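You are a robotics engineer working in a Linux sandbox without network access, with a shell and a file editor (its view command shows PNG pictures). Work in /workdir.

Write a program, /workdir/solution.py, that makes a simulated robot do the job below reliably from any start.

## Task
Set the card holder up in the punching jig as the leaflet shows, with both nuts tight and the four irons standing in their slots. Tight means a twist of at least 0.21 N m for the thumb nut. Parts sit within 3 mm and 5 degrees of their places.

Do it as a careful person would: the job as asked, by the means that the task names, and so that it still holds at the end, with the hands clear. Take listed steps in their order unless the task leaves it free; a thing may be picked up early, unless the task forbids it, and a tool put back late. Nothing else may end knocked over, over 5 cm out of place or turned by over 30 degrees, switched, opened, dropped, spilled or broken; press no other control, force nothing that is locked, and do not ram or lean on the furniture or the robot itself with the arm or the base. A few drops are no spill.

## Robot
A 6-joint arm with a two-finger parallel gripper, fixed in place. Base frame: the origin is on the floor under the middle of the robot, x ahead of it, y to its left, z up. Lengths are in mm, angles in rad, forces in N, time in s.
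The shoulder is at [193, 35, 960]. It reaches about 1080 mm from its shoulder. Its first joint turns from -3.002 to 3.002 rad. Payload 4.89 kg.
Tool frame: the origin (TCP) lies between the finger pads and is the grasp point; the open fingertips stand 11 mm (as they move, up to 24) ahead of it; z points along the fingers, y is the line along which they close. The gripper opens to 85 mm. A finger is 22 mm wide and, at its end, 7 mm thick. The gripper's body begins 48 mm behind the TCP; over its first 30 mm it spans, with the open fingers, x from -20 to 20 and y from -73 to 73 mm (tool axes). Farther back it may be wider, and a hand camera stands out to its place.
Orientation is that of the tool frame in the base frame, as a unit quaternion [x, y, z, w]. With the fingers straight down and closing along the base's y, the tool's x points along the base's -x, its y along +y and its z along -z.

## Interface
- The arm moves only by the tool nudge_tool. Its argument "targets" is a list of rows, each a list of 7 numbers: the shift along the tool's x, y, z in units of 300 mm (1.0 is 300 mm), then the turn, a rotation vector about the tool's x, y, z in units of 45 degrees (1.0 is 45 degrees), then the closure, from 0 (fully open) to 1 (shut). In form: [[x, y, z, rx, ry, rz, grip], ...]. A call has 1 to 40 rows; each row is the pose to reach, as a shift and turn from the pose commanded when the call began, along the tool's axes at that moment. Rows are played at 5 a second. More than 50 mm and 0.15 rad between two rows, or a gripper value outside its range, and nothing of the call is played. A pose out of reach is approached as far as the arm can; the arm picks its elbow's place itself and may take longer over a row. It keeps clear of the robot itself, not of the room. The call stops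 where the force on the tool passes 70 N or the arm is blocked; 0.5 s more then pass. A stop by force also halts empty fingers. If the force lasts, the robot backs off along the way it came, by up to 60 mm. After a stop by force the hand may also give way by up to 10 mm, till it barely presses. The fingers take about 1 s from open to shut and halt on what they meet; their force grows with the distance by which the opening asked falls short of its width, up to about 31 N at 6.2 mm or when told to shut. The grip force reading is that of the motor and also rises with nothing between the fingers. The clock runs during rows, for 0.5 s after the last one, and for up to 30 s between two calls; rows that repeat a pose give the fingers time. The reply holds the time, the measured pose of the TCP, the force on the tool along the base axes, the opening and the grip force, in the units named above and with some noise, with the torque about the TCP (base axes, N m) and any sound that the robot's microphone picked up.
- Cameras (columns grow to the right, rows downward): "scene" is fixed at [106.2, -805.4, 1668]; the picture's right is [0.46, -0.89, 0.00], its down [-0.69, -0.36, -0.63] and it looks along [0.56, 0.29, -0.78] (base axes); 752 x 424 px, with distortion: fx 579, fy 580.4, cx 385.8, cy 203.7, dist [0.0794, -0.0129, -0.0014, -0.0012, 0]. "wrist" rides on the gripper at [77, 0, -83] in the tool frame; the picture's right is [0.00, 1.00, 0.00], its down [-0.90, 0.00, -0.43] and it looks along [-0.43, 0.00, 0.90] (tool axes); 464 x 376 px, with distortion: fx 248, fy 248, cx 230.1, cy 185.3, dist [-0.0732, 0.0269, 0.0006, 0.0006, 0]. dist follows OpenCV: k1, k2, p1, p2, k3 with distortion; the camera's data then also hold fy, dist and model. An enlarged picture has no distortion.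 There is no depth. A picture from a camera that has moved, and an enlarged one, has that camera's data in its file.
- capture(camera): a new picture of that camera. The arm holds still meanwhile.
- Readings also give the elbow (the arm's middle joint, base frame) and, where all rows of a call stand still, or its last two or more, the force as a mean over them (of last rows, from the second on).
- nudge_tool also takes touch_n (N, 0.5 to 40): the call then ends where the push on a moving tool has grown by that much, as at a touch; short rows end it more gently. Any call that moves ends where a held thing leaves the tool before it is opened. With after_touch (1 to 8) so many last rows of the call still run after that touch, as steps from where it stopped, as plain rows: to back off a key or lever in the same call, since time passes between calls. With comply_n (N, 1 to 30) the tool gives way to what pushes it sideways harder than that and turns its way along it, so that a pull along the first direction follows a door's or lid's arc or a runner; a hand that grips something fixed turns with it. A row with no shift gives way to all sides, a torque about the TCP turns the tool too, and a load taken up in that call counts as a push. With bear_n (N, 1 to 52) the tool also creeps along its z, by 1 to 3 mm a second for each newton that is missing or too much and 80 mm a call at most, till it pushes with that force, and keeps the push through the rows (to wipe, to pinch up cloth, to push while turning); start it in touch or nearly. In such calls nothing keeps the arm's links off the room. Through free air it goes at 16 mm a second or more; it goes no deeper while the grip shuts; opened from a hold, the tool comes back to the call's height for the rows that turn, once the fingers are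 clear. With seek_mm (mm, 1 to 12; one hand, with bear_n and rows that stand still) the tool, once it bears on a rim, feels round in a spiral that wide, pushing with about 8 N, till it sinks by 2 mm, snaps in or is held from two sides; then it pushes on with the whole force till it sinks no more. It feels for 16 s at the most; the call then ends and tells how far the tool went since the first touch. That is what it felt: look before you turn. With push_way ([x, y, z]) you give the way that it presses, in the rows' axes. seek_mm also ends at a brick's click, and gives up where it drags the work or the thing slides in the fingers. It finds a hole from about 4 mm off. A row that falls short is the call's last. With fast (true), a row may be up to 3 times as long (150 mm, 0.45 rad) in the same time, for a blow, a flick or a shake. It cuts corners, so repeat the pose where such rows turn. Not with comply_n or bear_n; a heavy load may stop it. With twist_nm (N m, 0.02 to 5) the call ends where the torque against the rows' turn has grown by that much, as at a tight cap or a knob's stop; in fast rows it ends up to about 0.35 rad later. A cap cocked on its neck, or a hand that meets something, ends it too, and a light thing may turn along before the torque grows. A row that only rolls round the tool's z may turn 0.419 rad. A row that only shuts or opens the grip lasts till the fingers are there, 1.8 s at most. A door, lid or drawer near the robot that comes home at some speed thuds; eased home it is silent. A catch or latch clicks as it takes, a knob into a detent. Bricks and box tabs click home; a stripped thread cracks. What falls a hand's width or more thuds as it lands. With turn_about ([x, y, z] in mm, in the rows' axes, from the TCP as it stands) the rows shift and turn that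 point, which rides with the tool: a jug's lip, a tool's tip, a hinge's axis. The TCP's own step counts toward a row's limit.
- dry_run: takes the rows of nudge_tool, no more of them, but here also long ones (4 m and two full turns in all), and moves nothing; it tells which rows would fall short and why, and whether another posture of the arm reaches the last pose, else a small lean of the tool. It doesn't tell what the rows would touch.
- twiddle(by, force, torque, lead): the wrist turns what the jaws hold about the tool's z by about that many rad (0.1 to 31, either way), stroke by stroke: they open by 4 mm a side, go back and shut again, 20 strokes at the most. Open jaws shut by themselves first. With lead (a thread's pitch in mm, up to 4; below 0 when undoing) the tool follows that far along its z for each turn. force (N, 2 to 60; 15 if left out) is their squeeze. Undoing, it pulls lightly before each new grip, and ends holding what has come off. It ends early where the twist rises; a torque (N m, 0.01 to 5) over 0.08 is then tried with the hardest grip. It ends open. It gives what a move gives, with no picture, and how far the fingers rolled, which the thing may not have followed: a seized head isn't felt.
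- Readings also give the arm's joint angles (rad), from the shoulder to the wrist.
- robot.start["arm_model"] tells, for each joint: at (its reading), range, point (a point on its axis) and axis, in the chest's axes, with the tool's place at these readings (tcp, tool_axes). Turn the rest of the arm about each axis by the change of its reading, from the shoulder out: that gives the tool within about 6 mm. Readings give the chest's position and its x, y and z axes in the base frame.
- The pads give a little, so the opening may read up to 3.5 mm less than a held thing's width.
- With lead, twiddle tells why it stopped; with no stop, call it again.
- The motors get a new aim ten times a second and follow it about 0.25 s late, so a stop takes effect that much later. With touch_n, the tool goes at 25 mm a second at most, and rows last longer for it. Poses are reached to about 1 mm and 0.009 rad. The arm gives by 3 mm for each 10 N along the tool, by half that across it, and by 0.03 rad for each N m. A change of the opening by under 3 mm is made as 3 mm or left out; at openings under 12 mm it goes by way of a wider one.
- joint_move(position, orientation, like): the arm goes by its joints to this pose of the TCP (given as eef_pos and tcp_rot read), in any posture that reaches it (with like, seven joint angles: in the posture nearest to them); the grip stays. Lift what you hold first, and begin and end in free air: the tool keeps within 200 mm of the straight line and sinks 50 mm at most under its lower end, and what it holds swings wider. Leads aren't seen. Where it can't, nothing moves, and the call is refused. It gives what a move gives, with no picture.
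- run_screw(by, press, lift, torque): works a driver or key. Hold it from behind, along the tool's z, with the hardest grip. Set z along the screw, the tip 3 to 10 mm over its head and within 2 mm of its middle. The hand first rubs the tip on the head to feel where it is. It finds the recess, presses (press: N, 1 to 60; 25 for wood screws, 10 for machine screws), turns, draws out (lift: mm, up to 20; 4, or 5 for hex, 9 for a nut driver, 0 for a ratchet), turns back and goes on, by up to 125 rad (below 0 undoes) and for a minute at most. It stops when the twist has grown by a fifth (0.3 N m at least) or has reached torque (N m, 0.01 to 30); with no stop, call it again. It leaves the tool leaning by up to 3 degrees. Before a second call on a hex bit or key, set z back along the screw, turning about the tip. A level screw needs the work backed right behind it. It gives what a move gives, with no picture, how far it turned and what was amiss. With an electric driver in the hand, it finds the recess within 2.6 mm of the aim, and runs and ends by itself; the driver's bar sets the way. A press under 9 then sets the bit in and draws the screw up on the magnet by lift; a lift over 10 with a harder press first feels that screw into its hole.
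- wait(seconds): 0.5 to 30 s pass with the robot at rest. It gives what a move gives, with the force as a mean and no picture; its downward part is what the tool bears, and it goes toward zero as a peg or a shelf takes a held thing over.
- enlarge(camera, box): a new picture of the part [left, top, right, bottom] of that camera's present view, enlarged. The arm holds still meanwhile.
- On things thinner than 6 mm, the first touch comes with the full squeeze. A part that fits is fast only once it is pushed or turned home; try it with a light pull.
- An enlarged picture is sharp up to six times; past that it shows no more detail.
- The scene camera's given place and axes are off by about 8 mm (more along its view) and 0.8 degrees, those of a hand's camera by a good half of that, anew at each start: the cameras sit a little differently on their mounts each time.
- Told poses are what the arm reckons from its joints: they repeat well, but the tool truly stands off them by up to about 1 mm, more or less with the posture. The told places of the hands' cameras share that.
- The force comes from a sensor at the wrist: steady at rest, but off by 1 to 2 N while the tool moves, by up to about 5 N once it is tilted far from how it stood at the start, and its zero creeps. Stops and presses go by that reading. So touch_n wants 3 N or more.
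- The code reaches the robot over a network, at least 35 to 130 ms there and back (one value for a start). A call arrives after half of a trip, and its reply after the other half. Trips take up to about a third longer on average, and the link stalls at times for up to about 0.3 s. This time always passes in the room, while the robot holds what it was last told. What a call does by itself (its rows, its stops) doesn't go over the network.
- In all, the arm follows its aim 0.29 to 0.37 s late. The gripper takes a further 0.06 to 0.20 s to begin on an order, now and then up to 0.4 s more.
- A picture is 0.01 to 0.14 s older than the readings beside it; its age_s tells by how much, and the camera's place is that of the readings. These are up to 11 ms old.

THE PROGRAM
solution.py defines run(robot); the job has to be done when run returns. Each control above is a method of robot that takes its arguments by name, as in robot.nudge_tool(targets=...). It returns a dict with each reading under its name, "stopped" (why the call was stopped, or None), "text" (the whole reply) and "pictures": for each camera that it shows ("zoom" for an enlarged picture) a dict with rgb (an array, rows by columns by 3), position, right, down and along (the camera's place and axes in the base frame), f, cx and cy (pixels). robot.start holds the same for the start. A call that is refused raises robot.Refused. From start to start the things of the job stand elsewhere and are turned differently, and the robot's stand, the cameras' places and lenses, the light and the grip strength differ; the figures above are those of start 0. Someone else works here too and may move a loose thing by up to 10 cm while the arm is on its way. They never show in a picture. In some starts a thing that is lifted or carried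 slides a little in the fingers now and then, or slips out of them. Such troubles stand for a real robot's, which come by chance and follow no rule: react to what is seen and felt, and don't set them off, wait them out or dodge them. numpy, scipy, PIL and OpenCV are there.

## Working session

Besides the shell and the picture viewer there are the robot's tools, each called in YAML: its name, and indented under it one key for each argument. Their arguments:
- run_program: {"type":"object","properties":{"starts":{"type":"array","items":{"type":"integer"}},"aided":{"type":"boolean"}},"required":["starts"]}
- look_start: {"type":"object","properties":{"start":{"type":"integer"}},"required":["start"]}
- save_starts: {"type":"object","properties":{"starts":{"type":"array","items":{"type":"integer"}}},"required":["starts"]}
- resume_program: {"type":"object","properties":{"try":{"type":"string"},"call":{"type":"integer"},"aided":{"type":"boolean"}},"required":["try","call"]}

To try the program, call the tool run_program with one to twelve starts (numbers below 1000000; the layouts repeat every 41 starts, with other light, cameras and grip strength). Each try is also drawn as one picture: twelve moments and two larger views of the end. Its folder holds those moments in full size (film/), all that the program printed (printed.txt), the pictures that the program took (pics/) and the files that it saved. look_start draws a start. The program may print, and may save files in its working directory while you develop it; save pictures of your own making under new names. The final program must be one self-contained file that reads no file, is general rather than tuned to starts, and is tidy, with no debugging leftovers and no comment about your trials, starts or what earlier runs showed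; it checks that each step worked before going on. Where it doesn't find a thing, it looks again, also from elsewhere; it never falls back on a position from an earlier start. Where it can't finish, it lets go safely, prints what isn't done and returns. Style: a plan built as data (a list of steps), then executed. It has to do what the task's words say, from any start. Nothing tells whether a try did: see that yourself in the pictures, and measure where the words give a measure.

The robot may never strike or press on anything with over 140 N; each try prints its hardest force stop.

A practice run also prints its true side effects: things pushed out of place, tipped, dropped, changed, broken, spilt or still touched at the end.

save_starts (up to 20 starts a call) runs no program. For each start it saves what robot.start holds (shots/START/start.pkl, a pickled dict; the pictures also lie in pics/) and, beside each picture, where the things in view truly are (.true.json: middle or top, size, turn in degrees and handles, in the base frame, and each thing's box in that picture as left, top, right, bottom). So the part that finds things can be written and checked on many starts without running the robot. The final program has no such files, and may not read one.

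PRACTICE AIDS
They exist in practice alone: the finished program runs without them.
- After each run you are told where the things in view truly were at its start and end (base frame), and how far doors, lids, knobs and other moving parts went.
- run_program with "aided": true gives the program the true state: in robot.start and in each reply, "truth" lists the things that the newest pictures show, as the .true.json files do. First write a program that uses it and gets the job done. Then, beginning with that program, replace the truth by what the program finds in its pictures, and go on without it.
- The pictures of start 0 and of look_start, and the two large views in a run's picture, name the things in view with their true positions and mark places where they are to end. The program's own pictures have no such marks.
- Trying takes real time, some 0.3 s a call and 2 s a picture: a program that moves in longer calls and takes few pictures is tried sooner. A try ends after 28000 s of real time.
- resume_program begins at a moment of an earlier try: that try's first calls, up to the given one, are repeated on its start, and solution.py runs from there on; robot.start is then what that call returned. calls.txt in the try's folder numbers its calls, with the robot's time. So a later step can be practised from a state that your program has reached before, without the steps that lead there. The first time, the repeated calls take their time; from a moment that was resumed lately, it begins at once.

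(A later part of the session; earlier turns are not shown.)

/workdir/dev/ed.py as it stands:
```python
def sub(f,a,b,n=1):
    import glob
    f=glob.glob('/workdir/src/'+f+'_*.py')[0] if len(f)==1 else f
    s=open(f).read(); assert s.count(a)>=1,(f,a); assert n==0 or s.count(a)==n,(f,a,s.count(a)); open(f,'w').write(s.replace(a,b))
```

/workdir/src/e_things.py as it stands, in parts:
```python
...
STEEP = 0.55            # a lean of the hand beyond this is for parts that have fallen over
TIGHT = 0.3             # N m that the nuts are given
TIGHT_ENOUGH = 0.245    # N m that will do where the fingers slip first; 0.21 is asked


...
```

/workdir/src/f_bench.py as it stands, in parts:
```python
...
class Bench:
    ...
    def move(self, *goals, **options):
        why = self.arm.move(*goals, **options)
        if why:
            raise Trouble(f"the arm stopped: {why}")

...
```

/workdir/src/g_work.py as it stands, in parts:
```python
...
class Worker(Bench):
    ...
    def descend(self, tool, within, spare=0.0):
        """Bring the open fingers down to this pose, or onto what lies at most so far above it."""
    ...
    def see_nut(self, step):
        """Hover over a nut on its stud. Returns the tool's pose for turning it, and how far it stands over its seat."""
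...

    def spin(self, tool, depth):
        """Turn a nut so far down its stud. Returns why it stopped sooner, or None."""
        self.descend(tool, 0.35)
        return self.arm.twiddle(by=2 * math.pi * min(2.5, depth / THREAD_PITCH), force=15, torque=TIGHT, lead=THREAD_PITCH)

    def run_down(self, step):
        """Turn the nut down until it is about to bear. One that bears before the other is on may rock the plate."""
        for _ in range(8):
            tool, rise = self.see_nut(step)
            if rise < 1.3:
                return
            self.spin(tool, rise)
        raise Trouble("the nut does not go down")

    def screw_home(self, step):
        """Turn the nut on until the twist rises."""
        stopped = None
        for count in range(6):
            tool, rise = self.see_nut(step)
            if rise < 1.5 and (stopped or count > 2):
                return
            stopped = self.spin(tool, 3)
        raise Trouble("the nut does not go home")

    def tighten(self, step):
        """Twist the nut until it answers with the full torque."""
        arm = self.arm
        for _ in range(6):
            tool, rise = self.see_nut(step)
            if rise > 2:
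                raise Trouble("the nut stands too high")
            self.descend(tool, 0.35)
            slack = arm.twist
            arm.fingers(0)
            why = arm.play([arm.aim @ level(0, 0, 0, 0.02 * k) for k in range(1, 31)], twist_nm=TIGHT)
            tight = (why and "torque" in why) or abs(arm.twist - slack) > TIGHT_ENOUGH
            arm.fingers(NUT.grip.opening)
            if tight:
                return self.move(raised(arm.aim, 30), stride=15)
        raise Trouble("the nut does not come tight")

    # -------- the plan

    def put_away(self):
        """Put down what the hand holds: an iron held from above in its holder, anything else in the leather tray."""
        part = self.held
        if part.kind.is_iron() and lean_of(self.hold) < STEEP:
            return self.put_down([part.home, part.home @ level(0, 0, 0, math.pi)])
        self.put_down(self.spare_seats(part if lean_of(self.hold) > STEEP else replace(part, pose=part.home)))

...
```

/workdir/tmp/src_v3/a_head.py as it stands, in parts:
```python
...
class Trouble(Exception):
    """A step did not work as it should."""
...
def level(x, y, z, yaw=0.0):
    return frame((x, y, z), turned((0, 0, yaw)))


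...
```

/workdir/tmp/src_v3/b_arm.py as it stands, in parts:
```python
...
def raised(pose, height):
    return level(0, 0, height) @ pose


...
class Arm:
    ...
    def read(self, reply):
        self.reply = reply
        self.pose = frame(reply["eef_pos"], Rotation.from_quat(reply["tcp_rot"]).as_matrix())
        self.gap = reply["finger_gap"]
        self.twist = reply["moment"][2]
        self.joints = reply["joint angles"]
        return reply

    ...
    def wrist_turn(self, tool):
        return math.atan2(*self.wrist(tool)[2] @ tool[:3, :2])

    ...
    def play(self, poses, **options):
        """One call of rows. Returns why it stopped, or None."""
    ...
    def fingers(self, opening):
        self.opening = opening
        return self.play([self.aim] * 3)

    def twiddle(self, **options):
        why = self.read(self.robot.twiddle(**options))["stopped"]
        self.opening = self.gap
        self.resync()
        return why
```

```bash
cd /workdir && cat src/f_*.py
```

```text
# ---------------------------------------------------------------- at the bench

SEEN = 0.3          # the least agreement at which an outline counts as seen
SLIDING = (3, 3, 0, 0, 0, 0.03)     # how the jig or a tray may differ from a guess
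FLAT = 2.0          # how high a panel may stand and still lie flat
STRAY = 250.0       # how far a part may get from where it went missing


def tinge(view, kind, pose):
    """What a wrong colour takes from a sighting's score. A standing iron mirrors the colours round it."""
    if kind.is_iron() and not fallen(pose):
        return 0.0
    core = [(0, 0, -z) for z in range(4, 92, 4)] if kind.is_iron() else patch(0.7 * kind.half[0], 0.3 * kind.half[1], 0, spacing=7)
    red, _, blue = np.median(tones(view.sample(view.project(carry(pose, [core])))[0]), axis=0)
    return 0.5 * abs(red - blue - np.clip(red - blue, *kind.warmth))


class Bench:
    """What is known of the bench, and moving and looking over it."""

    def __init__(self, robot):
        self.robot, self.arm = robot, Arm(robot)
        self.setbacks = Trouble, robot.Refused, ValueError, cv2.error
        self.lens, self.lens_tool = View(robot.start["pictures"]["wrist"]), self.arm.pose
        self.mount = np.zeros(6)
        self.table = USUAL_BENCH
        self.places = {}
        self.leaflet = np.zeros((0, 3))
        self.loose = []
        self.seated = []
        self.plate_shift = None                 # from its seat, once it lies there
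        self.held, self.hold = None, None       # the part in the fingers, and its pose in the tool's frame

    # -------- moving

    def obstacles(self, but=None, on_jig=True):
        """Points on the tops of all that stands on the bench."""
        tops = [self.leaflet] + [carry(part.pose, part.kind.hull()) for part in self.loose if part is not but]
        if JIG in self.places and on_jig:
            jig = self.places[JIG]
            tops += [carry(jig, [(side * STUD[0], STUD[1], STUD_TOP) for side in (-1, 1)])]
            tops += [carry(jig @ step.seat, step.kind.top()) for step in self.seated]
        return np.concatenate(tops)

    def surroundings(self, part):
        """Close points on all that stands round a part and is higher than its underside."""
        tops = [carry(pose, fixture.relief) for fixture, pose in self.places.items()]
        tops += [carry(pose, patch(*kind.half, 0, spacing=4.0) if kind.crest is None else kind.crest)
                 for kind, pose in [(each.kind, each.pose) for each in self.loose if each is not part]
                 + [(step.kind, self.places[JIG] @ step.seat) for step in self.seated]]
        tops, hull = np.concatenate(tops), carry(part.pose, part.kind.hull())
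        under = hull[:, 2].min() - tops[:, 2] if fallen(part.pose) else -part.kind.height - carry(np.linalg.inv(part.pose), tops)[:, 2]
        return tops[(np.linalg.norm(tops[:, :2] - part.pose[:2, 3], axis=1) < 90) & (under < -0.8)]

    def hand(self, tool, gap):
        """Points on the hand, and on the underside of the wrist."""
        outer, inner, across = self.arm.wrist(tool)
        joints = (outer, inner, inner - self.arm.side * across)
        return np.concatenate([carry(tool, hand_points(gap))] + [patch(45, 45, -60, spacing=30) + joint for joint in joints])

    def safe_height(self, tools):
        """The least height of the TCP at which the hand and its load pass over everything along these poses."""
        load = carry(self.hold, self.held.kind.hull()) if self.held else np.zeros((0, 3))
        tops, height = self.obstacles(), -math.inf
        for tool in (at_height(tool, 0) for tool in tools):
            points = np.concatenate([self.hand(tool, max(self.arm.gap, self.arm.opening)), carry(tool, load)])
            under = np.where(cdist(points[:, :2], tops[:, :2]) < 17, tops[:, 2], -math.inf).max(1, initial=self.table + 34)
            height = max(height, (under + 10 - points[:, 2]).max())
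        return height

    def move(self, *goals, **options):
        why = self.arm.move(*goals, **options)
        if why:
            raise Trouble(f"the arm stopped: {why}")

    def travel(self, goal):
        """Go up, over everything, and down to the goal or to the least safe height over it."""
        arm = self.arm
        goal = at_height(goal, min(max(goal[2, 3], self.safe_height([goal])), arm.ceiling(goal)))
        if goal[2, 3] < self.table + 20:
            raise Trouble("the place is out of reach")
        way = [arm.aim] + arm.path(goal, 15)
        height = self.safe_height(way)
        free = [tool for tool in way if arm.ceiling(tool) > height] or [max(way, key=arm.ceiling)]
        stops = [at_height(tool, max(tool[2, 3], min(height, arm.ceiling(tool)))) for tool in (way[0], free[0], free[-1], goal)]
        for stop in stops + [goal]:
            if not np.allclose(stop, arm.aim, atol=0.02):
                why = arm.move(stop, stride=20 if apart(stop, arm.aim) < 3 else 30 if self.held else 40)
                if why and not (why == FELL_SHORT and stop is stops[0]):
                    raise Trouble(f"the arm stopped: {why}")

    def vantage(self, place, height, turn=0.0, aside=0.0):
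        """The hand so high over a place, or as near to that as the arm reaches."""
        arm = self.arm
        radius, bearing = arm.polar(place)
        for out in np.arange(max(radius, 380), 370, -10):
            spot = (*(arm.axis + out * np.array([math.cos(bearing), math.sin(bearing)])), self.table + height)
            tool = tool_at(spot, arm.shoulder_turn(spot) + turn) @ level(0, aside, 0)
            if arm.reaches(raised(tool, 20)):
                return tool
        raise Trouble("the place is out of reach")

    def overlook(self, place, height, turn=0.0):
        self.travel(self.vantage(place, height, turn))
        return self.look()

    # -------- looking

    def look(self, points=None, margin=0.0):
        """A picture from the hand camera, enlarged on these points."""
        size = np.array(self.lens.rgb.shape[1::-1])
        centre, half = size / 2, size / 2
        if points is not None:
            self.lens.remount(self.mount)
            points = np.concatenate([points + shift for shift in patch(margin, margin, 0)])
            pixels = self.lens.project(carry(self.lens_tool @ np.linalg.inv(self.arm.pose), points))
            low, high = pixels.min(0) - 6, pixels.max(0) + 6
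            half = half / np.clip((size / (high - low)).min(), 1, 6)
            centre = np.clip((low + high) / 2, half, size - half)
        reply = self.robot.enlarge(camera="wrist", box=[int(edge) for edge in np.r_[centre - half, centre + half]])
        return View(reply["pictures"]["zoom"], self.mount)

    def sightings(self, view, fixture, centre, radius, cell):
        poses = [level(*centre, self.table + fixture.height, yaw) for yaw in np.arange(0, math.pi, 0.04)]
        return search([view], fixture.outline, poses, radius, cell, 2)

    def find_fixtures(self, wanted):
        """Follow up what the scene camera shows with the hand camera; with no lead, look from elsewhere.
        Returns the hand camera's picture of each."""
        arm, found, visited = self.arm, {}, []
        scene, bearing = View(self.robot.capture(camera="scene")["pictures"]["scene"]), arm.polar(arm.pose[:3, 3])[1]
        swings = [0.5, -0.5, 1.0, -1.0, 1.5, -1.5, 2.0, -2.0]
        while swings:
            leads = [(score - fixture.score, pose[:3, 3]) for fixture in wanted if fixture not in found
                     for pose, score in self.sightings(scene, fixture, arm.axis, 1000, 5)
                     if score > fixture.score and all(np.linalg.norm(pose[:2, 3] - spot[:2]) > 60 for spot in visited)]
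            if leads:
                spot = max(leads, key=lambda lead: lead[0])[1]
            else:
                way = bearing + swings.pop(0)
                spot = arm.axis + 620 * np.array([math.cos(way), math.sin(way)])
            visited.append(spot)
            view = self.overlook(spot, 310)
            for fixture in set(wanted) - set(found):
                pose, score = self.sightings(view, fixture, arm.pose[:2, 3], 330, 3)[0]
                pose, share = refine([view], fixture.outline, pose, (5, 5, 15, 0, 0, 0.05), 8)
                if score > fixture.score and share > SEEN:
                    self.places[fixture], found[fixture], bearing = pose, view, arm.polar(pose[:3, 3])[1]
            if len(found) == len(wanted):
                return found
            scene = View(self.robot.capture(camera="scene")["pictures"]["scene"])
        raise Trouble("not found: " + ", ".join(fixture.name for fixture in wanted if fixture not in found))

    def note_tray(self, tray, view):
        """Fit the tray, tell its front from its back by what it keeps, and list its parts."""
        view.remount(self.mount)
        pose = refine([view], tray.outline, at_height(self.places[tray], self.table + tray.height), (5, 5, 0, 0, 0, 0.05), 10)[0]

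        def stock(pose):
            homes = [(kind, pose @ level(x, y, z - tray.height)) for kind in KINDS if kind.tray is tray for x, y, z in kind.homes]
            return [Part(kind, home, home) for kind, home in homes]

        def evidence(pose):
            return sum(search([view], part.kind.outline, swung(part.kind.outline, part.pose, 0.05), 10, 1.5, 1)[0][1] for part in stock(pose))

        self.places[tray] = max((pose, pose @ level(0, 0, 0, math.pi)), key=evidence)
        self.loose = [part for part in self.loose if part.kind.tray is not tray] + stock(self.places[tray])

    def feel(self, spot, stroke=None):
        """How much higher than thought a spot in the jig stands, by a light touch. Where it stands high, it gets the stroke."""
        arm = self.arm
        arm.opening = 0
        self.travel(tool_at(spot, arm.shoulder_turn(spot)))
        self.move(at_height(arm.aim, spot[2] + tip_reach(0) + 20), stride=4, touch_n=4)
        if not arm.move(raised(arm.aim, -45), stride=1.5, touch_n=3):
            raise Trouble("the jig was not felt")
        rise = arm.pose[2, 3] - tip_reach(0) - spot[2]
        if stroke is not None and rise > FLAT:
            self.move(level(*stroke) @ arm.aim, stride=0.8)
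        self.move(raised(arm.aim, 50), stride=20)
        arm.opening = FULL_GAP
        return rise

    def survey(self):
        """Find the jig and the trays, and set the hand camera right by the jig."""
        arm, views = self.arm, []
        sights = self.find_fixtures((JIG, LEATHER_TRAY, IRON_TRAY))
        for tray in (LEATHER_TRAY, IRON_TRAY):
            self.note_tray(tray, sights[tray])
        self.leaflet = carry(self.places[IRON_TRAY], LEAFLET)
        jig = self.places[JIG]
        for turn, ahead, aside, height in ((0, -15, 85, 190), (0, -15, -85, 190), (1.3, -15, 0, 150), (-2.2, -15, 0, 150),
                                           (-1.1, -40, 0, 130), (0, -15, 0, 100)):
            self.travel(tool_at(jig[:3, 3] + height * UP, arm.shoulder_turn(jig[:3, 3]) + turn) @ level(-ahead, aside, 0))
            views.append(self.look(carry(jig, JIG.outline.points), 12))
        self.mount, self.places[JIG], share = calibrate(views, JIG.outline, jig)
        if share < 0.6:
            raise Trouble("the jig did not stay where it was seen")
        jig = raised(self.places[JIG], self.feel(self.places[JIG][:3, 3]))
        self.mount, jig, _ = calibrate(views, JIG.outline, jig)
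        self.places[JIG] = max((jig, jig @ level(0, 0, 0, math.pi)),
                               key=lambda pose: refine(views, STUD_TOPS, pose, (1, 1, 1, 0, 0, 0.01), 1.5)[1])
        self.table = jig[2, 3] - JIG.height
        for tray in (LEATHER_TRAY, IRON_TRAY):
            self.note_tray(tray, sights[tray])

    def glance(self, fixture):
        """Look at the jig or a tray from here. Returns its pose, or None if it does not show near its place.
        Once the plate hides the jig's edges, the plate's sleeves tell where the jig is."""
        was, outline, offset = self.places[fixture], fixture.outline, np.eye(4)
        if fixture is JIG and self.plate_shift is not None:
            outline, offset = PLATE.outline, self.plate_shift @ PLATE_SEAT
        pose, share = locate([self.look(carry(was @ offset, outline.points), 10)], outline, was @ offset, SLIDING, 20, 0.2)
        pose = pose @ np.linalg.inv(offset)
        if apart(pose, was) > 2:
            return pose if share > 0.45 else None
        return pose if share > SEEN else was if share > 0.15 else None

    def follow(self, fixture):
        """Look for the jig or a tray from here, or else from above. Returns its pose, and how far it has moved."""
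        was, pose = self.places[fixture], self.glance(fixture)
        for turn in (0, 1.2, -1.2):
            if pose is None:
                view = self.overlook(was[:3, 3], 260 if fixture is JIG else 310, turn)
                fit, share = locate([view], fixture.outline, was, SLIDING, 140, 1.5)
                pose = fit if share > SEEN else None
        if pose is None:
            raise Trouble(f"the {fixture.name} is not to be seen")
        return pose, apart(pose, was) + 85 * abs(wrap(yaw_of(pose) - yaw_of(was)))

    def glance_at_jig(self):
        pose = self.glance(JIG)
        self.places[JIG] = self.places[JIG] if pose is None else pose

    def travel_to_jig(self, goal):
        """Go to the pose that goal() gives from the jig's place, and see that the jig is still there."""
        for _ in range(4):
            self.travel(goal())
            there = self.arm.aim
            self.places[JIG], way = self.follow(JIG)
            if way < 4:
                return None if self.arm.aim is there else self.travel(goal())
        raise Trouble("the jig does not stay in its place")

    def tray_has_moved(self, tray):
        """See whether the tray is still in its place; if not, its parts have gone along."""
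        pose, way = self.follow(tray)
        if way > 8:
            shift, self.places[tray] = pose @ np.linalg.inv(self.places[tray]), pose
            for part in self.loose:
                if part.kind.tray is tray:
                    part.home, part.pose = shift @ part.home, part.pose if part.astray else shift @ part.pose
        return way > 8

    # -------- finding what has gone astray

    def study(self, kind, lead, turn=0.0):
        """Look at a lead from two sides, and from two more if in doubt. Returns the best fit, at any height,
        or None if it is no such part."""
        shape, views = kind.shape(lead), []
        middle, cell = middle_of(shape, lead), grain(shape)[0]
        for aside in (-35, 35):
            self.travel(self.vantage(middle, middle[2] - self.table + 80 + size_of(shape), turn, aside))
            views.append(self.look(carry(lead, shape.points), 22))

        def hinge(pose):
            return level(*middle_of(shape, pose), math.atan2(pose[1, 2], pose[0, 2]))

        floor = carry(lead, kind.hull())[:, 2].min() - self.table
        rolls = (0, math.pi / 2) if kind.is_iron() and fallen(lead) else (0,)
        tips = np.array([-5, 0, 5] if fallen(lead) else [0]) / size_of(shape)
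        poses = [pose for roll, tip in product(rolls, tips) for pose in
                 swung(shape, stepped(hinge(lead), (0, 0, 0, 0, tip, 0)) @ seen_from(hinge(lead), lead) @ level(0, 0, 0, roll), 0.15)]
        leads = [search(views, shape, [raised(pose, rise - floor) for pose in poses], 20, cell, 1)[0] for rise in range(-3, 45, 3)]
        sigmas = (4, 4, 4, 0.01 if fallen(lead) else 0.15, 0.15, 0.06)
        fits = [refine(views, shape, pose, sigmas, reach * cell, hinge(pose))
                for pose, _ in sorted(leads, key=lambda lead: -lead[1])[:3] for reach in (2.5, 5)]
        pose, share = max(fits, key=lambda fit: fit[1])
        margin = share - tinge(views[0], kind, pose)
        margin += search(views, shape, [pose], 1, cell, 1)[0][1] - 1.3 if kind.is_iron() and fallen(pose) else -kind.sure - 0.14
        if -0.12 < margin < 0 and not turn:
            return self.study(kind, pose, 1.2)
        return pose if margin > 0 else None

    def leads(self, kind, spot, turn):
        """What may be such a part, standing or fallen, in the square of 280 mm round a spot; the likeliest first."""
        self.travel(self.vantage(spot, 240, turn))
        found = []
        for corner in patch(70, 70, self.table, spot[:2], spacing=140):
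            view = self.look(patch(75, 75, 12) + corner)
            for fall in kind.falls + ((0, 0),) * (not kind.is_iron()):
                pose = level(*corner) @ raised(kind.resting(*fall), 8)
                shape, swing = kind.shape(pose), math.pi if 0 < fall[0] < math.pi else kind.period / 2
                found += [(each, score - tinge(view, kind, each))
                          for each, score in search([view], shape, swung(shape, pose, swing), 75, grain(shape)[0], 3)]
        return [pose for pose, score in sorted(found, key=lambda lead: -lead[1])[:6] if score > (0.78 if kind.is_iron() else 0.55)]

    def is_other(self, part, pose):
        """Whether this is where a like part is known to be."""
        others = [each.pose for each in self.loose if each.kind.height == part.kind.height and each is not part]
        others += [self.places[JIG] @ step.seat for step in self.seated if step.kind is part.kind]
        middles = [carry(each, (0, 0, -part.kind.height / 2)) for each in [pose] + others]
        return any(np.linalg.norm((middle - middles[0]) * (1, 1, 0.3)) < 12 for middle in middles[1:])

    def hunt(self, part, seat):
        """Look for a lost part where it lay last and where it was to go, and all round where it went missing."""
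        kind, tried = part.kind, []
        self.arm.opening = FULL_GAP

        def leads():
            yield from (pose for pose in (part.pose, seat) if apart(pose, part.lost_near) < 120)
            for x, y, turn in [(0, 0, 0), *product((-110, 110), (-110, 110), [0]), (0, 0, 1.5)]:
                found = self.leads(kind, part.lost_near[:3, 3] + (x, y, 0), turn)
                yield from (pose for pose in found if apart(pose @ level(0, 0, -kind.height / 2), part.lost_near) < STRAY)
            yield from (part.pose, part.home, seat)

        for lead in leads():
            hull = carry(lead, kind.hull())
            if self.is_other(part, lead) or any(np.abs(hull - each).max() < 6 for each in tried):
                continue
            tried.append(hull)
            pose = self.study(kind, lead)
            if pose is not None and not self.is_other(part, pose):
                part.pose, part.lost_near = pose, None
                part.astray = fallen(pose) or np.linalg.norm((pose - part.home)[:3, 3]) > 5
                return
        raise Trouble(f"the {kind.name} is not to be found")
```

```bash
cd /workdir && cat src/c_*.py src/d_*.py; cat dev/mk.py; cat solution.py | tail -80; ls runs
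```

```text
# ---------------------------------------------------------------- pictures


class View:
    """One picture, with the camera's place corrected by the error of its mount."""

    def __init__(self, picture, mount=np.zeros(6)):
        self.rgb = picture["rgb"].astype(np.float32)
        u, _, vt = np.linalg.svd(np.array([picture["right"], picture["down"], picture["along"]]).T)
        self.told = frame(picture["position"], u @ vt)
        self.focal = np.array([picture["f"], picture.get("fy", picture["f"])])
        self.centre = np.array([picture["cx"], picture["cy"]])
        self.dist = picture.get("dist", np.zeros(5))
        self.remount(mount)

    def remount(self, mount):
        self.camera = stepped(self.told, mount)
        self.eye = self.camera[:3, 3]

    def project(self, points):
        local = (np.asarray(points, float) - self.eye) @ self.camera[:3, :3]
        flat = local[..., :2] / np.maximum(local[..., 2:], 1.0)
        if np.any(self.dist):
            square = np.minimum((flat ** 2).sum(-1, keepdims=True), 2.0)
            flat = flat * (1 + self.dist[0] * square + self.dist[1] * square ** 2)
        return flat * self.focal + self.centre

    def shows(self, pixels, margin=3):
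        size = np.array(self.rgb.shape[1::-1])
        return ((pixels > margin) & (pixels < size - 1 - margin)).all(-1)

    def sample(self, pixels):
        pixels = pixels.astype(np.float32)
        return cv2.remap(self.rgb, pixels[..., 0], pixels[..., 1], cv2.INTER_LINEAR, borderMode=cv2.BORDER_REPLICATE)


def tones(rgb):
    """Log colours: steps in them do not depend on the exposure or the colour cast."""
    return np.log(rgb + 12.0)


@dataclass
class Outline:
    """Points on a part's edges, in its frame."""
    points: np.ndarray
    along: np.ndarray       # the edge's direction
    outward: np.ndarray     # away from the part
    wall: np.ndarray        # height of the wall below, whose foot is the edge seen from outside
    tints: np.ndarray = None    # mixes of log colours, one of which falls across the edge

    def hollow(self):
        return replace(self, outward=-self.outward)

    def tinted(self, *tints):
        return replace(self, tints=np.array(tints, float))

    def seen(self, eye):
        """The edges of walls that face the eye move down to the wall's foot."""
        facing = ((eye - self.points) * self.outward).sum(1) > 0
        return replace(self, points=self.points - np.outer(facing * self.wall, UP))


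class Solid:
    """A part made of convex pieces, each given by its corners. Marks are edges that show within
    its silhouette; below the cut it goes on, or is hidden."""

    def __init__(self, pieces, spacing, tints, marks=(), cut=-math.inf):
        self.pieces, self.spacing, self.tints, self.marks, self.cut = pieces, spacing, np.array(tints, float), marks, cut
        self.points, self.wall = np.concatenate(pieces), np.zeros(1)

    def seen(self, eye):
        """The silhouette from this place."""
        ahead = unit(self.points.mean(0) - eye)
        right = unit(np.cross(ahead, (0.36, 0.48, 0.8)))
        plane = np.linalg.norm(eye) * np.array([right, np.cross(right, ahead)]).T

        def flat(points):
            return (points - eye) @ plane / ((points - eye) @ ahead)[:, None]

        hulls = [piece[cv2.convexHull(flat(piece).astype(np.float32), returnPoints=False)[:, 0]] for piece in self.pieces]
        sides = [(corners, unit(np.roll(corners, -1, 0) - corners)[:, ::-1] * (1, -1)) for corners in map(flat, hulls)]
        points, along = [], []
        for k, hull in enumerate(hulls):
            edges = np.roll(hull, -1, 0) - hull
            marks = np.r_[0, np.cumsum(np.linalg.norm(np.roll(sides[k][0], -1, 0) - sides[k][0], axis=1))]
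            stops = np.arange(self.spacing / 2, marks[-1], self.spacing)
            edge = np.searchsorted(marks, stops) - 1
            spots = hull[edge] + edges[edge] * ((stops - marks[edge]) / np.diff(marks)[edge])[:, None]
            free = spots[:, 2] > self.cut
            for corners, normals in sides[:k] + sides[k + 1:]:
                free &= (flat(spots) @ normals.T - (corners * normals).sum(1)).max(1) > 0.1
            points.append(spots[free])
            along.append(unit(edges[edge][free]))
        points, along = np.concatenate(points), np.concatenate(along)
        silhouette = Outline(points, along, unit(np.cross(points - eye, along)), np.zeros(len(points)))
        return joined([silhouette, *self.marks]).tinted(*self.tints)


def slabs(*sections, at=(0, 0)):
    """The corners of level rectangles, each given by half its length and width, and its height."""
    return np.array([(at[0] + i * half_x, at[1] + j * half_y, z) for half_x, half_y, z in sections for i in (-1, 1) for j in (-1, 1)])


def drum(radius, top, foot):
    return np.concatenate([ring(radius, 32, (0, 0, z)).points for z in (top, foot)])


def curve(points, wall=0.0, face=UP):
    """An edge through these points, running anticlockwise round a face."""
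    points = np.asarray(points, float)
    along = unit(np.gradient(points, axis=0))
    return Outline(points, along, np.cross(along, face), np.full(len(points), float(wall)))


def line(a, b, spacing, margin=0.0, wall=0.0, face=UP):
    a, b = np.array(a, float), np.array(b, float)
    length = np.linalg.norm(b - a)
    shares = np.linspace(margin, length - margin, max(2, int((length - 2 * margin) / spacing) + 1)) / length
    return curve(a + shares[:, None] * (b - a), wall, face)


def joined(outlines):
    return Outline(*(np.concatenate([getattr(each, name) for each in outlines]) for name in ("points", "along", "outward", "wall")))


def box(half_x, half_y, spacing, margin, at=(0, 0, 0), wall=0.0):
    corners = np.array([(-half_x, -half_y, 0), (half_x, -half_y, 0), (half_x, half_y, 0), (-half_x, half_y, 0)]) + at
    return joined([line(corners[k - 1], corners[k], spacing, margin, wall) for k in range(4)])


def ring(radius, count, at=(0, 0, 0), wall=0.0, arc=2 * math.pi):
    angles = math.pi + ((np.arange(count) + 0.5) / count - 0.5) * arc
    outward = np.c_[np.cos(angles), np.sin(angles), np.zeros(count)]
    return Outline(outward * radius + at, np.cross(UP, outward), outward, np.full(count, float(wall)))


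def trace(view, outline, pose, reach):
    """Look for the edge within reach (mm) of each point. Returns the points, where in the picture
    their edges are, the edges' normals there, which were found, and the pixels to a mm."""
    outline = outline.seen(carry(np.linalg.inv(pose), view.eye))
    points = outline.points
    pixels = view.project(carry(pose, points))
    along = unit(view.project(carry(pose, points + 0.1 * outline.along)) - pixels)
    normals = along[:, ::-1] * (1, -1)
    normals *= np.sign(((view.project(carry(pose, points + 0.1 * outline.outward)) - pixels) * normals).sum(1))[:, None]
    scale = view.focal[0] / np.linalg.norm(pose[:3, 3] - view.eye)
    span = math.ceil(max(2.0, reach * scale))
    offsets = np.arange(-span - 3, span + 3.01, 0.5)
    across = pixels[:, None] + normals[:, None] * offsets[None, :, None]
    colours = sum(view.sample(across + k * along[:, None]) for k in (-2, -1, 0, 1, 2)) / 5
    slope = 2 * gaussian_filter1d(colours, 2.0, axis=1, order=1, mode="nearest")
    fall = (-(slope / (colours + 12.0)) @ outline.tints.T).max(2)
    steep = np.linalg.norm(slope, axis=2)
    rows = np.arange(len(points))
    peak = (fall * np.exp(-0.5 * (offsets / span) ** 2))[:, 6:-6].argmax(1) + 6
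    near = peak[:, None] + np.arange(-3, 4)
    best = near[rows, steep[rows[:, None], near].argmax(1)]
    before, top, after = (steep[rows, best + k] for k in (-1, 0, 1))
    found_at = offsets[best] + 0.5 * np.clip(0.5 * (before - after) / np.minimum(before - 2 * top + after, -1e-6), -1, 1)
    found = view.shows(pixels) & (fall[rows, peak] > 0.018) & (top > 1.5)
    return points, pixels + normals * found_at[:, None], normals, found, scale


def solve(misses, sigmas, start, softness):
    """Robust least squares; sigmas tell how far each unknown is likely to be from zero."""
    sigmas, values = np.asarray(sigmas, float), np.array(start, float)
    free = np.flatnonzero(sigmas)
    for _ in range(4):
        miss = misses(values)
        slopes = np.stack([(misses(values + 1e-3 * sigmas * (np.arange(len(sigmas)) == k)) - miss) / 1e-3 for k in free], 1)
        weights = 1 / (softness ** 2 + miss ** 2) / (1 + (miss / (3 * softness)) ** 2)
        normal = slopes.T @ (slopes * weights[:, None]) + np.eye(len(free))
        values[free] -= sigmas[free] * np.linalg.solve(normal, slopes.T @ (weights * miss) + values[free] / sigmas[free])
    return values


def edge_misses(views, traces, pose):
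    """How far (mm) the traced edges lie from where the pose puts them."""
    return np.concatenate([((view.project(carry(pose, points[found])) - edges[found]) * normals[found]).sum(1) / scale
                           for view, (points, edges, normals, found, scale) in zip(views, traces)])


def agreement(views, traces, pose):
    """The share of the outline that lies on edges, among the edges of the direction that fares worst."""
    within = max(0.35, 0.9 / min(scale for *_, scale in traces))
    ways = np.concatenate([normals[found] for _, _, normals, found, _ in traces])[np.abs(edge_misses(views, traces, pose)) < within]
    whole = np.concatenate([normals * np.where(view.shows(edges), 1.0, 0.4)[:, None] for view, (_, edges, normals, *_) in zip(views, traces)])
    return float(np.linalg.eigvals(np.linalg.solve(whole.T @ whole + 1e-6 * np.eye(2), ways.T @ ways)).real.min())


def refine(views, shape, guess, sigmas, reach, about=None):
    """Fit a shape to the pictures, by shifts and turns in its own frame or in another.
    Returns its pose and how well it agrees with them."""
    about, step = guess if about is None else about, np.zeros(6)

    def posed(step):
        return stepped(about, step) @ seen_from(about, guess)

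    for span in [reach * 0.55 ** k for k in range(8) if reach * 0.55 ** k > 0.6] + [0.6, 0.6]:
        traces = [trace(view, shape, posed(step), span) for view in views]
        step = solve(lambda values: edge_misses(views, traces, posed(values)), sigmas, step, span / 4)
    return posed(step), agreement(views, traces, posed(step))


def calibrate(views, outline, guess):
    """Find the error of the hand camera's mount, and the pose of a level part that all the views show."""
    values = np.zeros(9)

    def posed(values):
        for view in views:
            view.remount(values[:6])
        return stepped(guess, np.r_[values[6:8], 0, 0, 0, values[8]])

    for span in (9, 6, 3.5, 2, 1, 0.7):
        traces = [trace(view, outline, posed(values), span) for view in views]
        values = solve(lambda values: edge_misses(views, traces, posed(values)), [4] * 3 + [0.01] * 3 + [10, 10, 0.05], values, span / 4)
    return values[:6], posed(values), agreement(views, traces, posed(values))


def plan_view(view, centre, half, cell):
    """The picture as a map of the level plane through centre, and which of its cells the camera sees."""
    steps = np.arange(-half, half + 1) * cell
    pixels = view.project(np.stack([*np.meshgrid(steps, steps), np.zeros((len(steps),) * 2)], -1) + centre)
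    blur = 0.4 * cell * view.focal[0] / np.linalg.norm(centre - view.eye)
    rgb = cv2.GaussianBlur(view.rgb, (0, 0), blur) if blur > 0.5 else view.rgb
    pixels = np.clip(pixels, -10, 10000).astype(np.float32)
    return cv2.remap(rgb, pixels[..., 0], pixels[..., 1], cv2.INTER_LINEAR, borderMode=cv2.BORDER_REPLICATE), view.shows(pixels)


def edge_maps(rgb, seen, tint, directions):
    """For each direction, how clearly the tint falls that way at or beside each cell."""
    feature = cv2.GaussianBlur((tones(rgb) @ tint).astype(np.float32), (0, 0), 0.8)
    fall = -np.stack(np.gradient(feature)[::-1], -1)
    size = np.linalg.norm(fall, axis=-1) + 1e-6
    clear = seen * size ** 2 / (size ** 2 + 0.05 ** 2)
    maps = []
    for angle in np.arange(directions) * 2 * math.pi / directions:
        agree = np.maximum(0, fall @ (math.cos(angle), math.sin(angle)) / size) ** 8
        maps.append(cv2.blur(cv2.dilate((clear * agree).astype(np.float32), np.ones((3, 3))), (2, 2)))
    return np.array(maps)


def stencil(shape, pose, eye, centre, cell, directions):
    """Some points of the outline, cast from the eye on the map round centre: their cells and the directions that they face."""
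    outline = shape.seen(carry(np.linalg.inv(pose), eye))
    picks = np.linspace(0, len(outline.points) - 1, min(len(outline.points), 64)).astype(int)

    def cast(points):
        rays = carry(pose, points[picks]) - eye
        return (eye - centre + rays * (centre[2] - eye[2]) / rays[:, 2:])[:, :2]

    points = cast(outline.points)
    ways = (cast(outline.points + 0.1 * outline.along) - points)[:, ::-1] * (1, -1)
    ways *= np.sign(((cast(outline.points + 0.1 * outline.outward) - points) * ways).sum(1))[:, None]
    bins = np.rint(np.arctan2(ways[:, 1], ways[:, 0]) / (2 * math.pi) * directions).astype(int) % directions
    return np.rint(np.clip(points / cell, -150, 150)).astype(int), bins


def search(views, shape, poses, radius, cell, count):
    """The likeliest among these poses, each moved level by up to radius. Returns them with their scores, from 0 to 1."""
    directions, inner = 24, math.ceil(radius / cell)
    centre = np.mean([middle_of(shape, pose) for pose in poses], axis=0) - shape.wall.mean() / 2 * UP
    eyes = [view.eye if radius < 0.4 * np.linalg.norm(view.eye - centre) else centre + 1e4 * UP for view in views]
    stencils = [[stencil(shape, pose, eye, centre, cell, directions) for eye in eyes] for pose in poses]
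    rim, side = max(np.abs(cells).max() for each in stencils for cells, _ in each) + 1, 2 * inner + 1
    maps = [np.max([edge_maps(rgb, seen, tint, directions) for tint in shape.tints], axis=0)
            for rgb, seen in (plan_view(view, centre, inner + rim, cell) for view in views)]
    best, which = np.zeros((side, side), np.float32), np.zeros((side, side), int)
    for index, each in enumerate(stencils):
        score = sum(sum(edges[k, y:y + side, x:x + side] for k, (x, y) in zip(bins, cells + rim)) / len(bins)
                    for edges, (cells, bins) in zip(maps, each)) / len(views)
        which[score > best] = index
        best = np.maximum(best, score)
    found = []
    for _ in range(count):
        row, column = np.unravel_index(best.argmax(), best.shape)
        found.append((level((column - inner - 0.5) * cell, (row - inner - 0.5) * cell, 0) @ poses[which[row, column]], float(best[row, column])))
        cv2.circle(best, (int(column), int(row)), max(2, round(0.4 * rim)), 0, -1)
    return found


def middle_of(shape, pose):
    return carry(pose, (shape.points.min(0) + shape.points.max(0)) / 2)


def size_of(shape):
    return float(np.linalg.norm(shape.points - middle_of(shape, np.eye(4)), axis=1).max())


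def grain(shape):
    """The cell of a map and the step in yaw that suit a shape's size."""
    cell = float(np.clip(min(size_of(shape) / 25, np.ptp(shape.points[:, :2], axis=0).min() / 6), 0.7, 3.0))
    return cell, 1.5 * cell / size_of(shape)


def swung(shape, pose, swing):
    """The pose, turned by steps up to swing either way about the vertical through the shape's middle."""
    step, middle = grain(shape)[1], middle_of(shape, pose)
    count = round(swing / step)
    return [level(*middle, k * step) @ level(*-middle) @ pose for k in range(-count, count + 1)]


def locate(views, shape, guess, sigmas, radius, swing, about=None):
    """The best fit within radius and swing of the guess, and its agreement."""
    fits = [refine(views, shape, guess, sigmas, 3.0, about)]
    if fits[0][1] < 0.75:
        cell = grain(shape)[0]
        fits += [refine(views, shape, pose, sigmas, 2.5 * cell, about)
                 for pose, _ in search(views, shape, swung(shape, guess, swing), radius, cell, 3)]
    return max(fits, key=lambda fit: fit[1])
"""mk.py [final] [resume=DIR:STEP] [only=python-expr] [extra=file]"""
import sys,glob,pickle
o=dict(a.split('=',1) if '=' in a else (a,1) for a in sys.argv[1:])
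s=''.join(open(f).read() for f in sorted(glob.glob('/workdir/src/[a-z]_*.py')))
if 'final' not in o:
    s+=open('/workdir/dev/hook.py').read()
    if 'resume' in o:
        d,k=o['resume'].split(':'); b=open(f'/workdir/runs/{d}/state{k}.pkl','rb').read(); s+='RESUME=%r\n'%b; print('resume at call',pickle.loads(b)['call'])
    if 'only' in o: s+='ONLY=%s\n'%o['only']
    if 'drops' in o: s+='DROPS=%s\n'%o['drops']
    if 'seed' in o: s+='SEED=%s\n'%o['seed']
    if 'extra' in o: s+=open(o['extra']).read()
open('/workdir/solution.py','w').write(s); compile(s,'solution.py','exec')
import math
def run(robot):
    def truth():
        rep=robot.enlarge(camera="wrist",box=[0,0,464,376])
        return ' '.join('%s%s y%d t%s'%(t['name'][-3:],[int(c) for c in t['centre']],t['yaw'],t.get('tilt')) for t in rep['truth'] if any(w in t['name'] for w in('jig','nut','washer')) and t['centre'][2]>772)
    def go(a,g,n=4,dz=0): return robot.nudge_tool(targets=[[0,0,dz/300*min(k,n)/n,0,0,a/(math.pi/4)*min(k,n)/n,g] for k in range(1,n+3)])
    rep=robot.twiddle(by=5.5,force=15,torque=0.08,lead=1.25); print(truth())
    op=1-40/85
    for s in range(6):
        z=go(0,op)['moment'][2]; go(0,1); out=[]; n=0
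        for k in range(5):
            rep=go(.2,1,dz=.04); n+=1; m=rep['moment'][2]-z; out.append('%.2f(%.0f,%.0f,%.0f)'%(m,*rep['wrist_force']))
            if abs(m)>.3: break
        go(0,op); print(*out,'|',truth()); go(-.2*n,op,n=8)
        if abs(m)>.3 and n<3: break
002_start0
003_start0
004_start2
005_start2
006_start2
007_start2
008_start2
009_start2
010_start2
011_start2
012_start2
013_start2
014_start0
014_start1
014_start10
014_start14
014_start16
014_start3
014_start4
014_start5
014_start6
014_start7
014_start8
014_start9
015_start0
016_start0
017_start0
018_start3
018_start8
019_start1
019_start3
019_start4
019_start5
020_start1
021_start1
022_start1
023_start1
024_start4
024_start5
024_start8
025_start4
025_start5
025_start8
026_start10
026_start6
026_start7
026_start9
027_start1
027_start14
027_start18
027_start4
027_start5
027_start8
028_start1
028_start11
028_start12
028_start13
028_start14
028_start18
028_start4
028_start5
029_start0
029_start2
029_start3
029_start6
029_start7
029_start9
030_start10
030_start15
030_start16
030_start17
030_start19
030_start41
031_start15
031_start17
031_start43
031_start44
031_start47
031_start48
032_start43
032_start44
032_start47
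032_start48
032_start50
032_start57
033_start48
034_start48
035_start41
036_start101
036_start82
036_start84
036_start85
036_start88
036_start89
036_start91
036_start98
037_start91
038_start91
039_start83
039_start86
039_start87
039_start90
039_start93
039_start94
039_start95
039_start96
040_start86
041_start86
042_start86
043_start86
```

```bash
cd /workdir && mkdir -p tmp/src_v4 && cp src/*.py tmp/src_v4/ && cat dev/ed.py && cat > tmp/e1.py <<'EOF'
exec(open('dev/ed.py').read())
s=open('src/g_work.py').read()
a=s.index("    def spin(self, tool, depth):"); b=s.index("    # -------- the plan")
new='''    def run_down(self, step):
        """Spin the nut down until it is about to bear. One that bears before the other is on may rock the plate."""
        for _ in range(8):
            tool, rise = self.see_nut(step)
            if rise < 1.3:
                return
            self.descend(tool, 0.35)
            self.arm.twiddle(by=2 * math.pi * min(2.5, rise / THREAD_PITCH), force=15, torque=TIGHT, lead=THREAD_PITCH)
        raise Trouble("the nut does not go down")

    def wind(self, step, sweep, pace, torque):
        """Turn the nut by strokes of the wrist until it answers with this torque."""
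        arm = self.arm
        for _ in range(10):
            tool, rise = self.see_nut(step)
            wrist = arm.wrist_turn(tool)
            turns = np.clip(wrist + np.arange(-sweep / 2, sweep / 2, pace), -WRIST_RANGE, WRIST_RANGE) - wrist
            self.descend(tool @ level(0, 0, 0, turns[0]), 0.35)
            slack = arm.twist
            arm.fingers(0)
            why = arm.play([arm.aim @ level(0, 0, THREAD_PITCH * turn / (2 * math.pi), turn) for turn in turns - turns[0]], twist_nm=torque)
            firm = (why and "torque" in why) or abs(arm.twist - slack) > max(torque - 0.055, SNUG)
            arm.fingers(NUT.grip.opening)
            self.move(raised(arm.aim, 30), stride=15)
            if firm:
                return rise
        raise Trouble("the nut does not come to a stop")

    def screw_home(self, step):
        self.wind(step, 2.4, 0.14, SNUG)

    def tighten(self, step):
        if self.wind(step, 0.6, 0.02, TIGHT) > 2:
            raise Trouble("the nut has stopped too high")

'''
open('src/g_work.py','w').write(s[:a]+new+s[b:])
sub('e','''TIGHT = 0.3             # N m that the nuts are given
TIGHT_ENOUGH = 0.245    # N m that will do where the fingers slip first; 0.21 is asked
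''','''SNUG = 0.12             # N m at which a nut bears
TIGHT = 0.3             # N m that the nuts are given
TIGHT_ENOUGH = 0.245    # N m that will do where the fingers slip first; 0.21 is asked
''')
sub('g','max(torque - 0.055, SNUG)','min(torque, TIGHT_ENOUGH)')
EOF
python3 tmp/e1.py && cat dev/hook.py && python3 dev/mk.py resume=039_start86:9 only='list(range(16))'
```

```text
def sub(f,a,b,n=1):
    import glob
    f=glob.glob('/workdir/src/'+f+'_*.py')[0] if len(f)==1 else f
    s=open(f).read(); assert s.count(a)>=1,(f,a); assert n==0 or s.count(a)==n,(f,a,s.count(a)); open(f,'w').write(s.replace(a,b))


# ================= dev hook
import pickle, time, sys
_LOG=open('log.txt','w',buffering=1)
_TR=open('truth.pkl','wb')
def show(p): return '[%.1f %.1f %.1f y%.1f t%.1f]'%(*p[:3,3],math.degrees(yaw_of(p)),math.degrees(tilt_of(p)))
class Proxy:
    def __init__(s,r): s.r=r; s.start=r.start; s.Refused=r.Refused; s.n=0; s.truth={}; s.t=0; s.pic=0
    def __getattr__(s,name):
        def call(**k):
            fake=False
            if name=='nudge_tool' and ARMED[0] and W[0].held and np.abs(k['targets'][-1][:3]).max()>.003:
                rows=k['targets']; ARMED[0]-=len(rows)
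                if ARMED[0]<=0:
                    i=max(0,ARMED[0]+len(rows)-1); ARMED[0]=0; fake=True; rows=(rows+rows[-1:]*5)[:min(40,i+5)]
                    k['targets']=[r[:6]+[r[6] if j<i else max(0,1-(W[0].arm.gap+14)/85)] for j,r in enumerate(rows)]
            rep=getattr(s.r,name)(**k); s.n+=1
            if fake: rep['stopped']='INJECTED: the held thing left the tool'
            pass; s.t=rep.get('time',s.t)
            why=rep.get('stopped')
            if why and "row's line" not in why: log('   STOP',name,why[:70],rep.get('eef_pos'))
            if 'twist_nm' in k or (name=='twiddle' and why): log('   MOMENT',rep['moment'],rep['finger_gap'],rep['finger_force'])
            snd=[l for l in rep['text'].split('\n') if 'sound' in l.lower() or 'heard' in l.lower() or 'microphone' in l.lower()]
            if snd: log('   SOUND',snd[0][:120])
            if rep.get('truth'):
                s.last=rep['truth']
                if name=='enlarge': pickle.dump((s.n,rep['truth']),_TR); _TR.flush()
                for t in rep['truth']:
                    same=s.truth.setdefault(t['name'],[]); c=np.array(t['centre'])
                    if not any(np.linalg.norm(c-o)<2.5 for o in same):
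                        if len(same)>=(2 if any(w in t['name'] for w in('washer','nut','stitching')) else 1) and name in('enlarge','capture') and not(W[0] and W[0].held and W[0].held.kind.name==t['name']): log('   TRUTH',t['name'],t['centre'],t['yaw'],t.get('tilt'))
                        same.append(c)
            return rep
        return call
P=[None]; W=[None]; ARMED=[0]; DROPS={}
def log(*a): print('%3d %4.0fs'%(P[0].n,P[0].t),*a,file=_LOG)
def true_near(name,pose,h):
    c=carry(pose,(0,0,-h/2)); L=[t for t in getattr(P[0],'last',[]) if t['name']==name]
    if not L: return ''
    t=min(L,key=lambda t:np.linalg.norm(c-t['centre']))
    return 'T%s y%.0f t%s'%(np.round(np.r_[t['centre'][:2]-c[:2],t['centre'][2]-c[2] if fallen(pose) else t['foot_top_z'][0]-c[2]+h/2],1),wrap(t['yaw']-math.degrees(yaw_of(pose)),180),t.get('tilt'))
def wrapm(cls,name,after):
    f=getattr(cls,name)
    def g(s,*a,**k):
        pre=None if getattr(s,'hold',None) is None else s.hold.copy()
        r=f(s,*a,**k); after(s,a,r,pre); return r
    setattr(cls,name,g)
_refine=refine; _locate=locate; LAST=[0,None]; FITS=[]
def locate(*a):
    r=_locate(*a); LAST[:]=r[1],r[0]; return r
def refine(*a):
    r=_refine(*a); FITS.append((a[2],)+r); del FITS[:-6]; return r
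def BEST(): return max(FITS,key=lambda f:f[2])
def slid(): g,p,sh=FITS[-1]; return 'steady%s%.2f slid%s%.2f'%(show(seen_from(g,LAST[1])),LAST[0],show(seen_from(g,p)),sh)
_settle=Arm.settle
def settle(s,g,pt,w):
    n=P[0].n; _settle(s,g,pt,w)
    if w<.3 and P[0].n-n>8: log('  settle',P[0].n-n,np.round((carry(s.pose,pt)-carry(g,pt))[:2],2))
Arm.settle=settle
wrapm(Bench,'find_fixtures',lambda s,a,r,p:log('fixtures',*[show(x) for x in s.places.values()]))
wrapm(Bench,'survey',lambda s,a,r,p:log('survey',np.round(s.mount*[1,1,1,1e3,1e3,1e3],1),*[f.name[:4]+show(x) for f,x in s.places.items()],true_near(JIG.name,s.places[JIG],14)))
wrapm(Bench,'glance',lambda s,a,r,p:log(' glance',a[0].name,'%.2f'%LAST[0],show(seen_from(s.places[a[0]],LAST[1]))) if r is None or LAST[0]<.35 or apart(r,s.places[a[0]])>(.9 if a[0] is JIG else 3) else None)
wrapm(Worker,'best_grasp',lambda s,a,r,p:log(' grasp unease %.1f lean %.2f wrist %.1f'%(r[0],lean_of(r[1]),s.arm.wrist_turn(r[1]))) if r[0]>4 or lean_of(r[1])>.05 else None)
wrapm(Worker,'approach',lambda s,a,r,p:log(' found' if r is not None else ' NOT FOUND',show(a[0].pose),'%.2f'%LAST[0],true_near(a[0].kind.name,a[0].pose,a[0].kind.height)))
wrapm(Worker,'see_held',lambda s,a,r,p:log(' held','SLID' if np.allclose(s.arm.pose@s.hold,FITS[-1][1]) else '',slid(),'gap',s.arm.gap,true_near(s.held.kind.name,s.arm.pose@s.hold,s.held.kind.height)))
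wrapm(Worker,'insert',lambda s,a,r,p:log(' insert short %.1f'%r,np.round((s.arm.pose-a[1])[:2,3],1),s.arm.reply['wrist_force']))
wrapm(Worker,'confirm',lambda s,a,r,p:log(' placed',show(seen_from(s.places[JIG]@a[0].seat,LAST[1])),'%.2f'%LAST[0],true_near(a[0].kind.name,s.places[JIG]@a[0].seat,a[0].kind.height)))
wrapm(Worker,'see_nut',lambda s,a,r,p:log(' nut rise %.1f'%r[1],*['%.2f'%f[2] for f in FITS[-3:]]))
wrapm(Worker,'put_down',lambda s,a,r,p:log(' put down',show(s.loose[0].pose)))
wrapm(Bench,'study',lambda s,a,r,p:log(' study',show(a[1]),'->','OK' if r is not None else 'no',show(BEST()[1]),'%.2f'%BEST()[2],true_near(a[0].name,BEST()[1],a[0].height)))
wrapm(Bench,'feel',lambda s,a,r,p:log(' feel %.1f'%r))
wrapm(Worker,'lean_iron',lambda s,a,r,p:log(' lean',s.arm.reply['wrist_force'],np.round((s.arm.pose-s.arm.aim)[:3,3],1)))
wrapm(Bench,'leads',lambda s,a,r,p:log(' leads',*['%.0f,%.0f,t%.0f'%(*carry(x,(0,0,-a[0].height/2))[:2],math.degrees(tilt_of(x))) for x in r]))
_perform=Worker.perform
def perform(s,step):
    KI={k:i for i,k in enumerate(KINDS)}
    st=dict(mount=s.mount,table=s.table,places={f.name:p for f,p in s.places.items()},leaflet=s.leaflet,loose=[(KI[p.kind],p.home,p.pose,p.astray,p.lost_near) for p in s.loose],seated=[PLAN.index(x) for x in s.seated],step=PLAN.index(step),call=P[0].n,model=P[0].start['arm_model'],lens={**P[0].start['pictures']['wrist'],'rgb':None},lens_tool=s.lens_tool,opening=s.arm.opening,shift=s.plate_shift)
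    pickle.dump(st,open('state%d.pkl'%PLAN.index(step),'wb'))
    log('STEP',PLAN.index(step),step,'(real %.0fs)'%(time.time()-T0)); return _perform(s,step)
Worker.perform=perform
_print=print
def print(*a,**k):
    if 'file' not in k: log('PRINT',str(a[0])[:150])
    _print(*([str(a[0])[:150]] if 'file' not in k else a),**k)
_run=run; _init=Bench.__init__; T0=time.time()
RESUME=None
def init(s,robot):
    W[0]=s
    if RESUME:
        st=pickle.loads(RESUME); robot.start['arm_model']=st['model']; robot.start['pictures']={'wrist':{**st['lens'],'rgb':np.zeros((376,464,3),np.uint8)}}
    _init(s,robot)
    if RESUME:
        s.mount,s.table,s.leaflet,s.lens_tool=st['mount'],st['table'],st['leaflet'],st['lens_tool']; s.arm.opening=st['opening']; s.plate_shift=st.get('shift',np.eye(4) if st['step']>4 else None)
        s.places={f:st['places'][f.name] for f in (JIG,LEATHER_TRAY,IRON_TRAY)}; s.loose=[Part(KINDS[i],*p) for i,*p in st['loose']]; s.seated=[PLAN[i] for i in st['seated']]
        P[0].n=st['call']; FIRST[0]=st['step']
Bench.__init__=init
FIRST=[0]; SEED=0; ONLY=None
_perform2=Worker.perform
def perform2(s,step):
    i=PLAN.index(step)
    if i<FIRST[0] or (i and ONLY is not None and i not in ONLY): return True
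    ARMED[0]=DROPS.get(i,0)
    if isinstance(ARMED[0],tuple): ARMED[0]=int(np.random.default_rng([i,SEED,int(abs(s.lens_tool[0,3]*10)),int(abs(P[0].start['pictures']['wrist']['f']*100))]).integers(*ARMED[0])); log('DROP at row',ARMED[0])
    ok=_perform2(s,step)
    if not ok and DROPS and i>5:
        log('PRINT FAILED STEP'); s.withdraw(); s.loose=[p for p in s.loose if p.lost_near is None]; return True
    return ok
Worker.perform=perform2
def run(robot):
    P[0]=Proxy(robot); _run(P[0]); log('END real %.0fs'%(time.time()-T0))
resume at call 222
```

```bash
cd /workdir && grep -n "STEP\|twiddle\|nut rise" runs/039_start86/log.txt | sed -n 7,30p; sed -n 244,252p runs/039_start86/calls.txt | cut -c1-150; head -12 runs/042_start86/log.txt; tail -5 runs/042_start86/calls.txt | cut -c1-100
```

```text
31:139  226s STEP 6 lay the left fibre washer (real 201s)
37:165  267s STEP 7 lay the right fibre washer (real 247s)
44:194  311s STEP 8 start the left thumb nut (real 296s)
51:222  354s STEP 9 screw down the left thumb nut (real 337s)
52:226  356s  nut rise 8.1 0.91 0.91 0.91
53:234  429s  nut rise 4.5 0.77 0.77 0.77
54:245  508s  nut rise 1.5 0.86 0.86 0.92
55:249  574s    STOP twiddle the grip shut on nothing [582.8, -364.5, 835.7]
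58:257  583s  nut rise 0.1 0.73 0.74 0.70
59:257  583s STEP 10 start the right thumb nut (real 867s)
67:278  616s STEP 11 screw down the right thumb nut (real 994s)
68:282  619s  nut rise 6.8 0.70 0.70 0.70
69:291  692s  nut rise 4.0 0.65 0.73 0.75
70:299  765s  nut rise 1.6 0.93 0.89 0.92
71:304  798s    STOP twiddle the twist at the wrist rose to the torque asked for [665.7, -383.2, 832.2]
73:308  803s  nut rise 1.2 0.83 0.83 0.86
74:308  803s STEP 12 tighten the left thumb nut (real 1775s)
75:312  806s  nut rise 0.5 0.80 0.82 0.82
78:320  820s STEP 13 tighten the right thumb nut (real 1804s)
79:324  822s  nut rise 0.9 0.83 0.83 0.83
81:338  849s  nut rise 0.9 0.82 0.82 0.82
83:350  874s  nut rise 0.6 0.78 0.81 0.81
86:357  891s STEP 14 stand the left narrow stitching iron (real 1985s)
93:385  936s STEP 15 stand the right narrow stitching iron (real 2034s)
244 507.6 s enlarge
245 507.7 s enlarge
246 508.9 s nudge_tool
247 510.4 s nudge_tool
248 513.1 s nudge_tool
249 574.5 s twiddle
250 576.2 s nudge_tool
251 579.0 s nudge_tool
252 580.1 s nudge_tool
222    0s STEP 9 run down the left thumb nut (real 1s)
226  516s  nut rise 0.3 0.88 0.88 0.88
226  516s STEP 10 start the right thumb nut (real 3s)
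226  516s  grasp unease 3.7 lean 0.24 wrist 0.5
229  521s  glance iron tray 0.73 [-4.5 0.1 0.0 y-0.1 t0.0]
231  523s  found [616.4 -772.8 786.8 y-90.9 t0.0] 0.77 T[-1.4 -0.2 -0.8] y-0 t0
242  541s  held  steady[1.9 1.8 -0.0 y0.0 t2.2]0.78 slid[-0.0 1.7 1.5 y-0.0 t0.9]0.55 gap 28.0 T[-1.2  0.8  0.1] y0 t0
251  556s  insert short 2.7 [ 0.1 -1.6] [1.8, -1.6, 0.2]
255  558s  held SLID steady[-1.7 -0.7 -0.3 y0.0 t0.4]0.78 slid[-0.1 -0.7 -1.8 y-0.0 t0.3]0.79 gap 28.0 T[-1.   1.9  0.7] y-0 t2
263  571s  insert short 2.8 [-0.2 -0. ] [0.6, -0.5, 0.0]
268  575s  held  steady[0.2 -0.1 0.3 y-0.0 t0.2]0.70 slid[-0.1 -0.0 0.6 y-0.0 t0.2]0.74 gap 28.0 T[-0.3  2.4  0.5] y0 t2
274  585s  insert short -2.2 [ 0.1 -0.3] [2.3, 0.0, -0.2]
392 931.9 s nudge_tool
393 934.4 s nudge_tool
394 935.9 s nudge_tool
395 937.2 s nudge_tool
396 940.0 s nudge_tool
```

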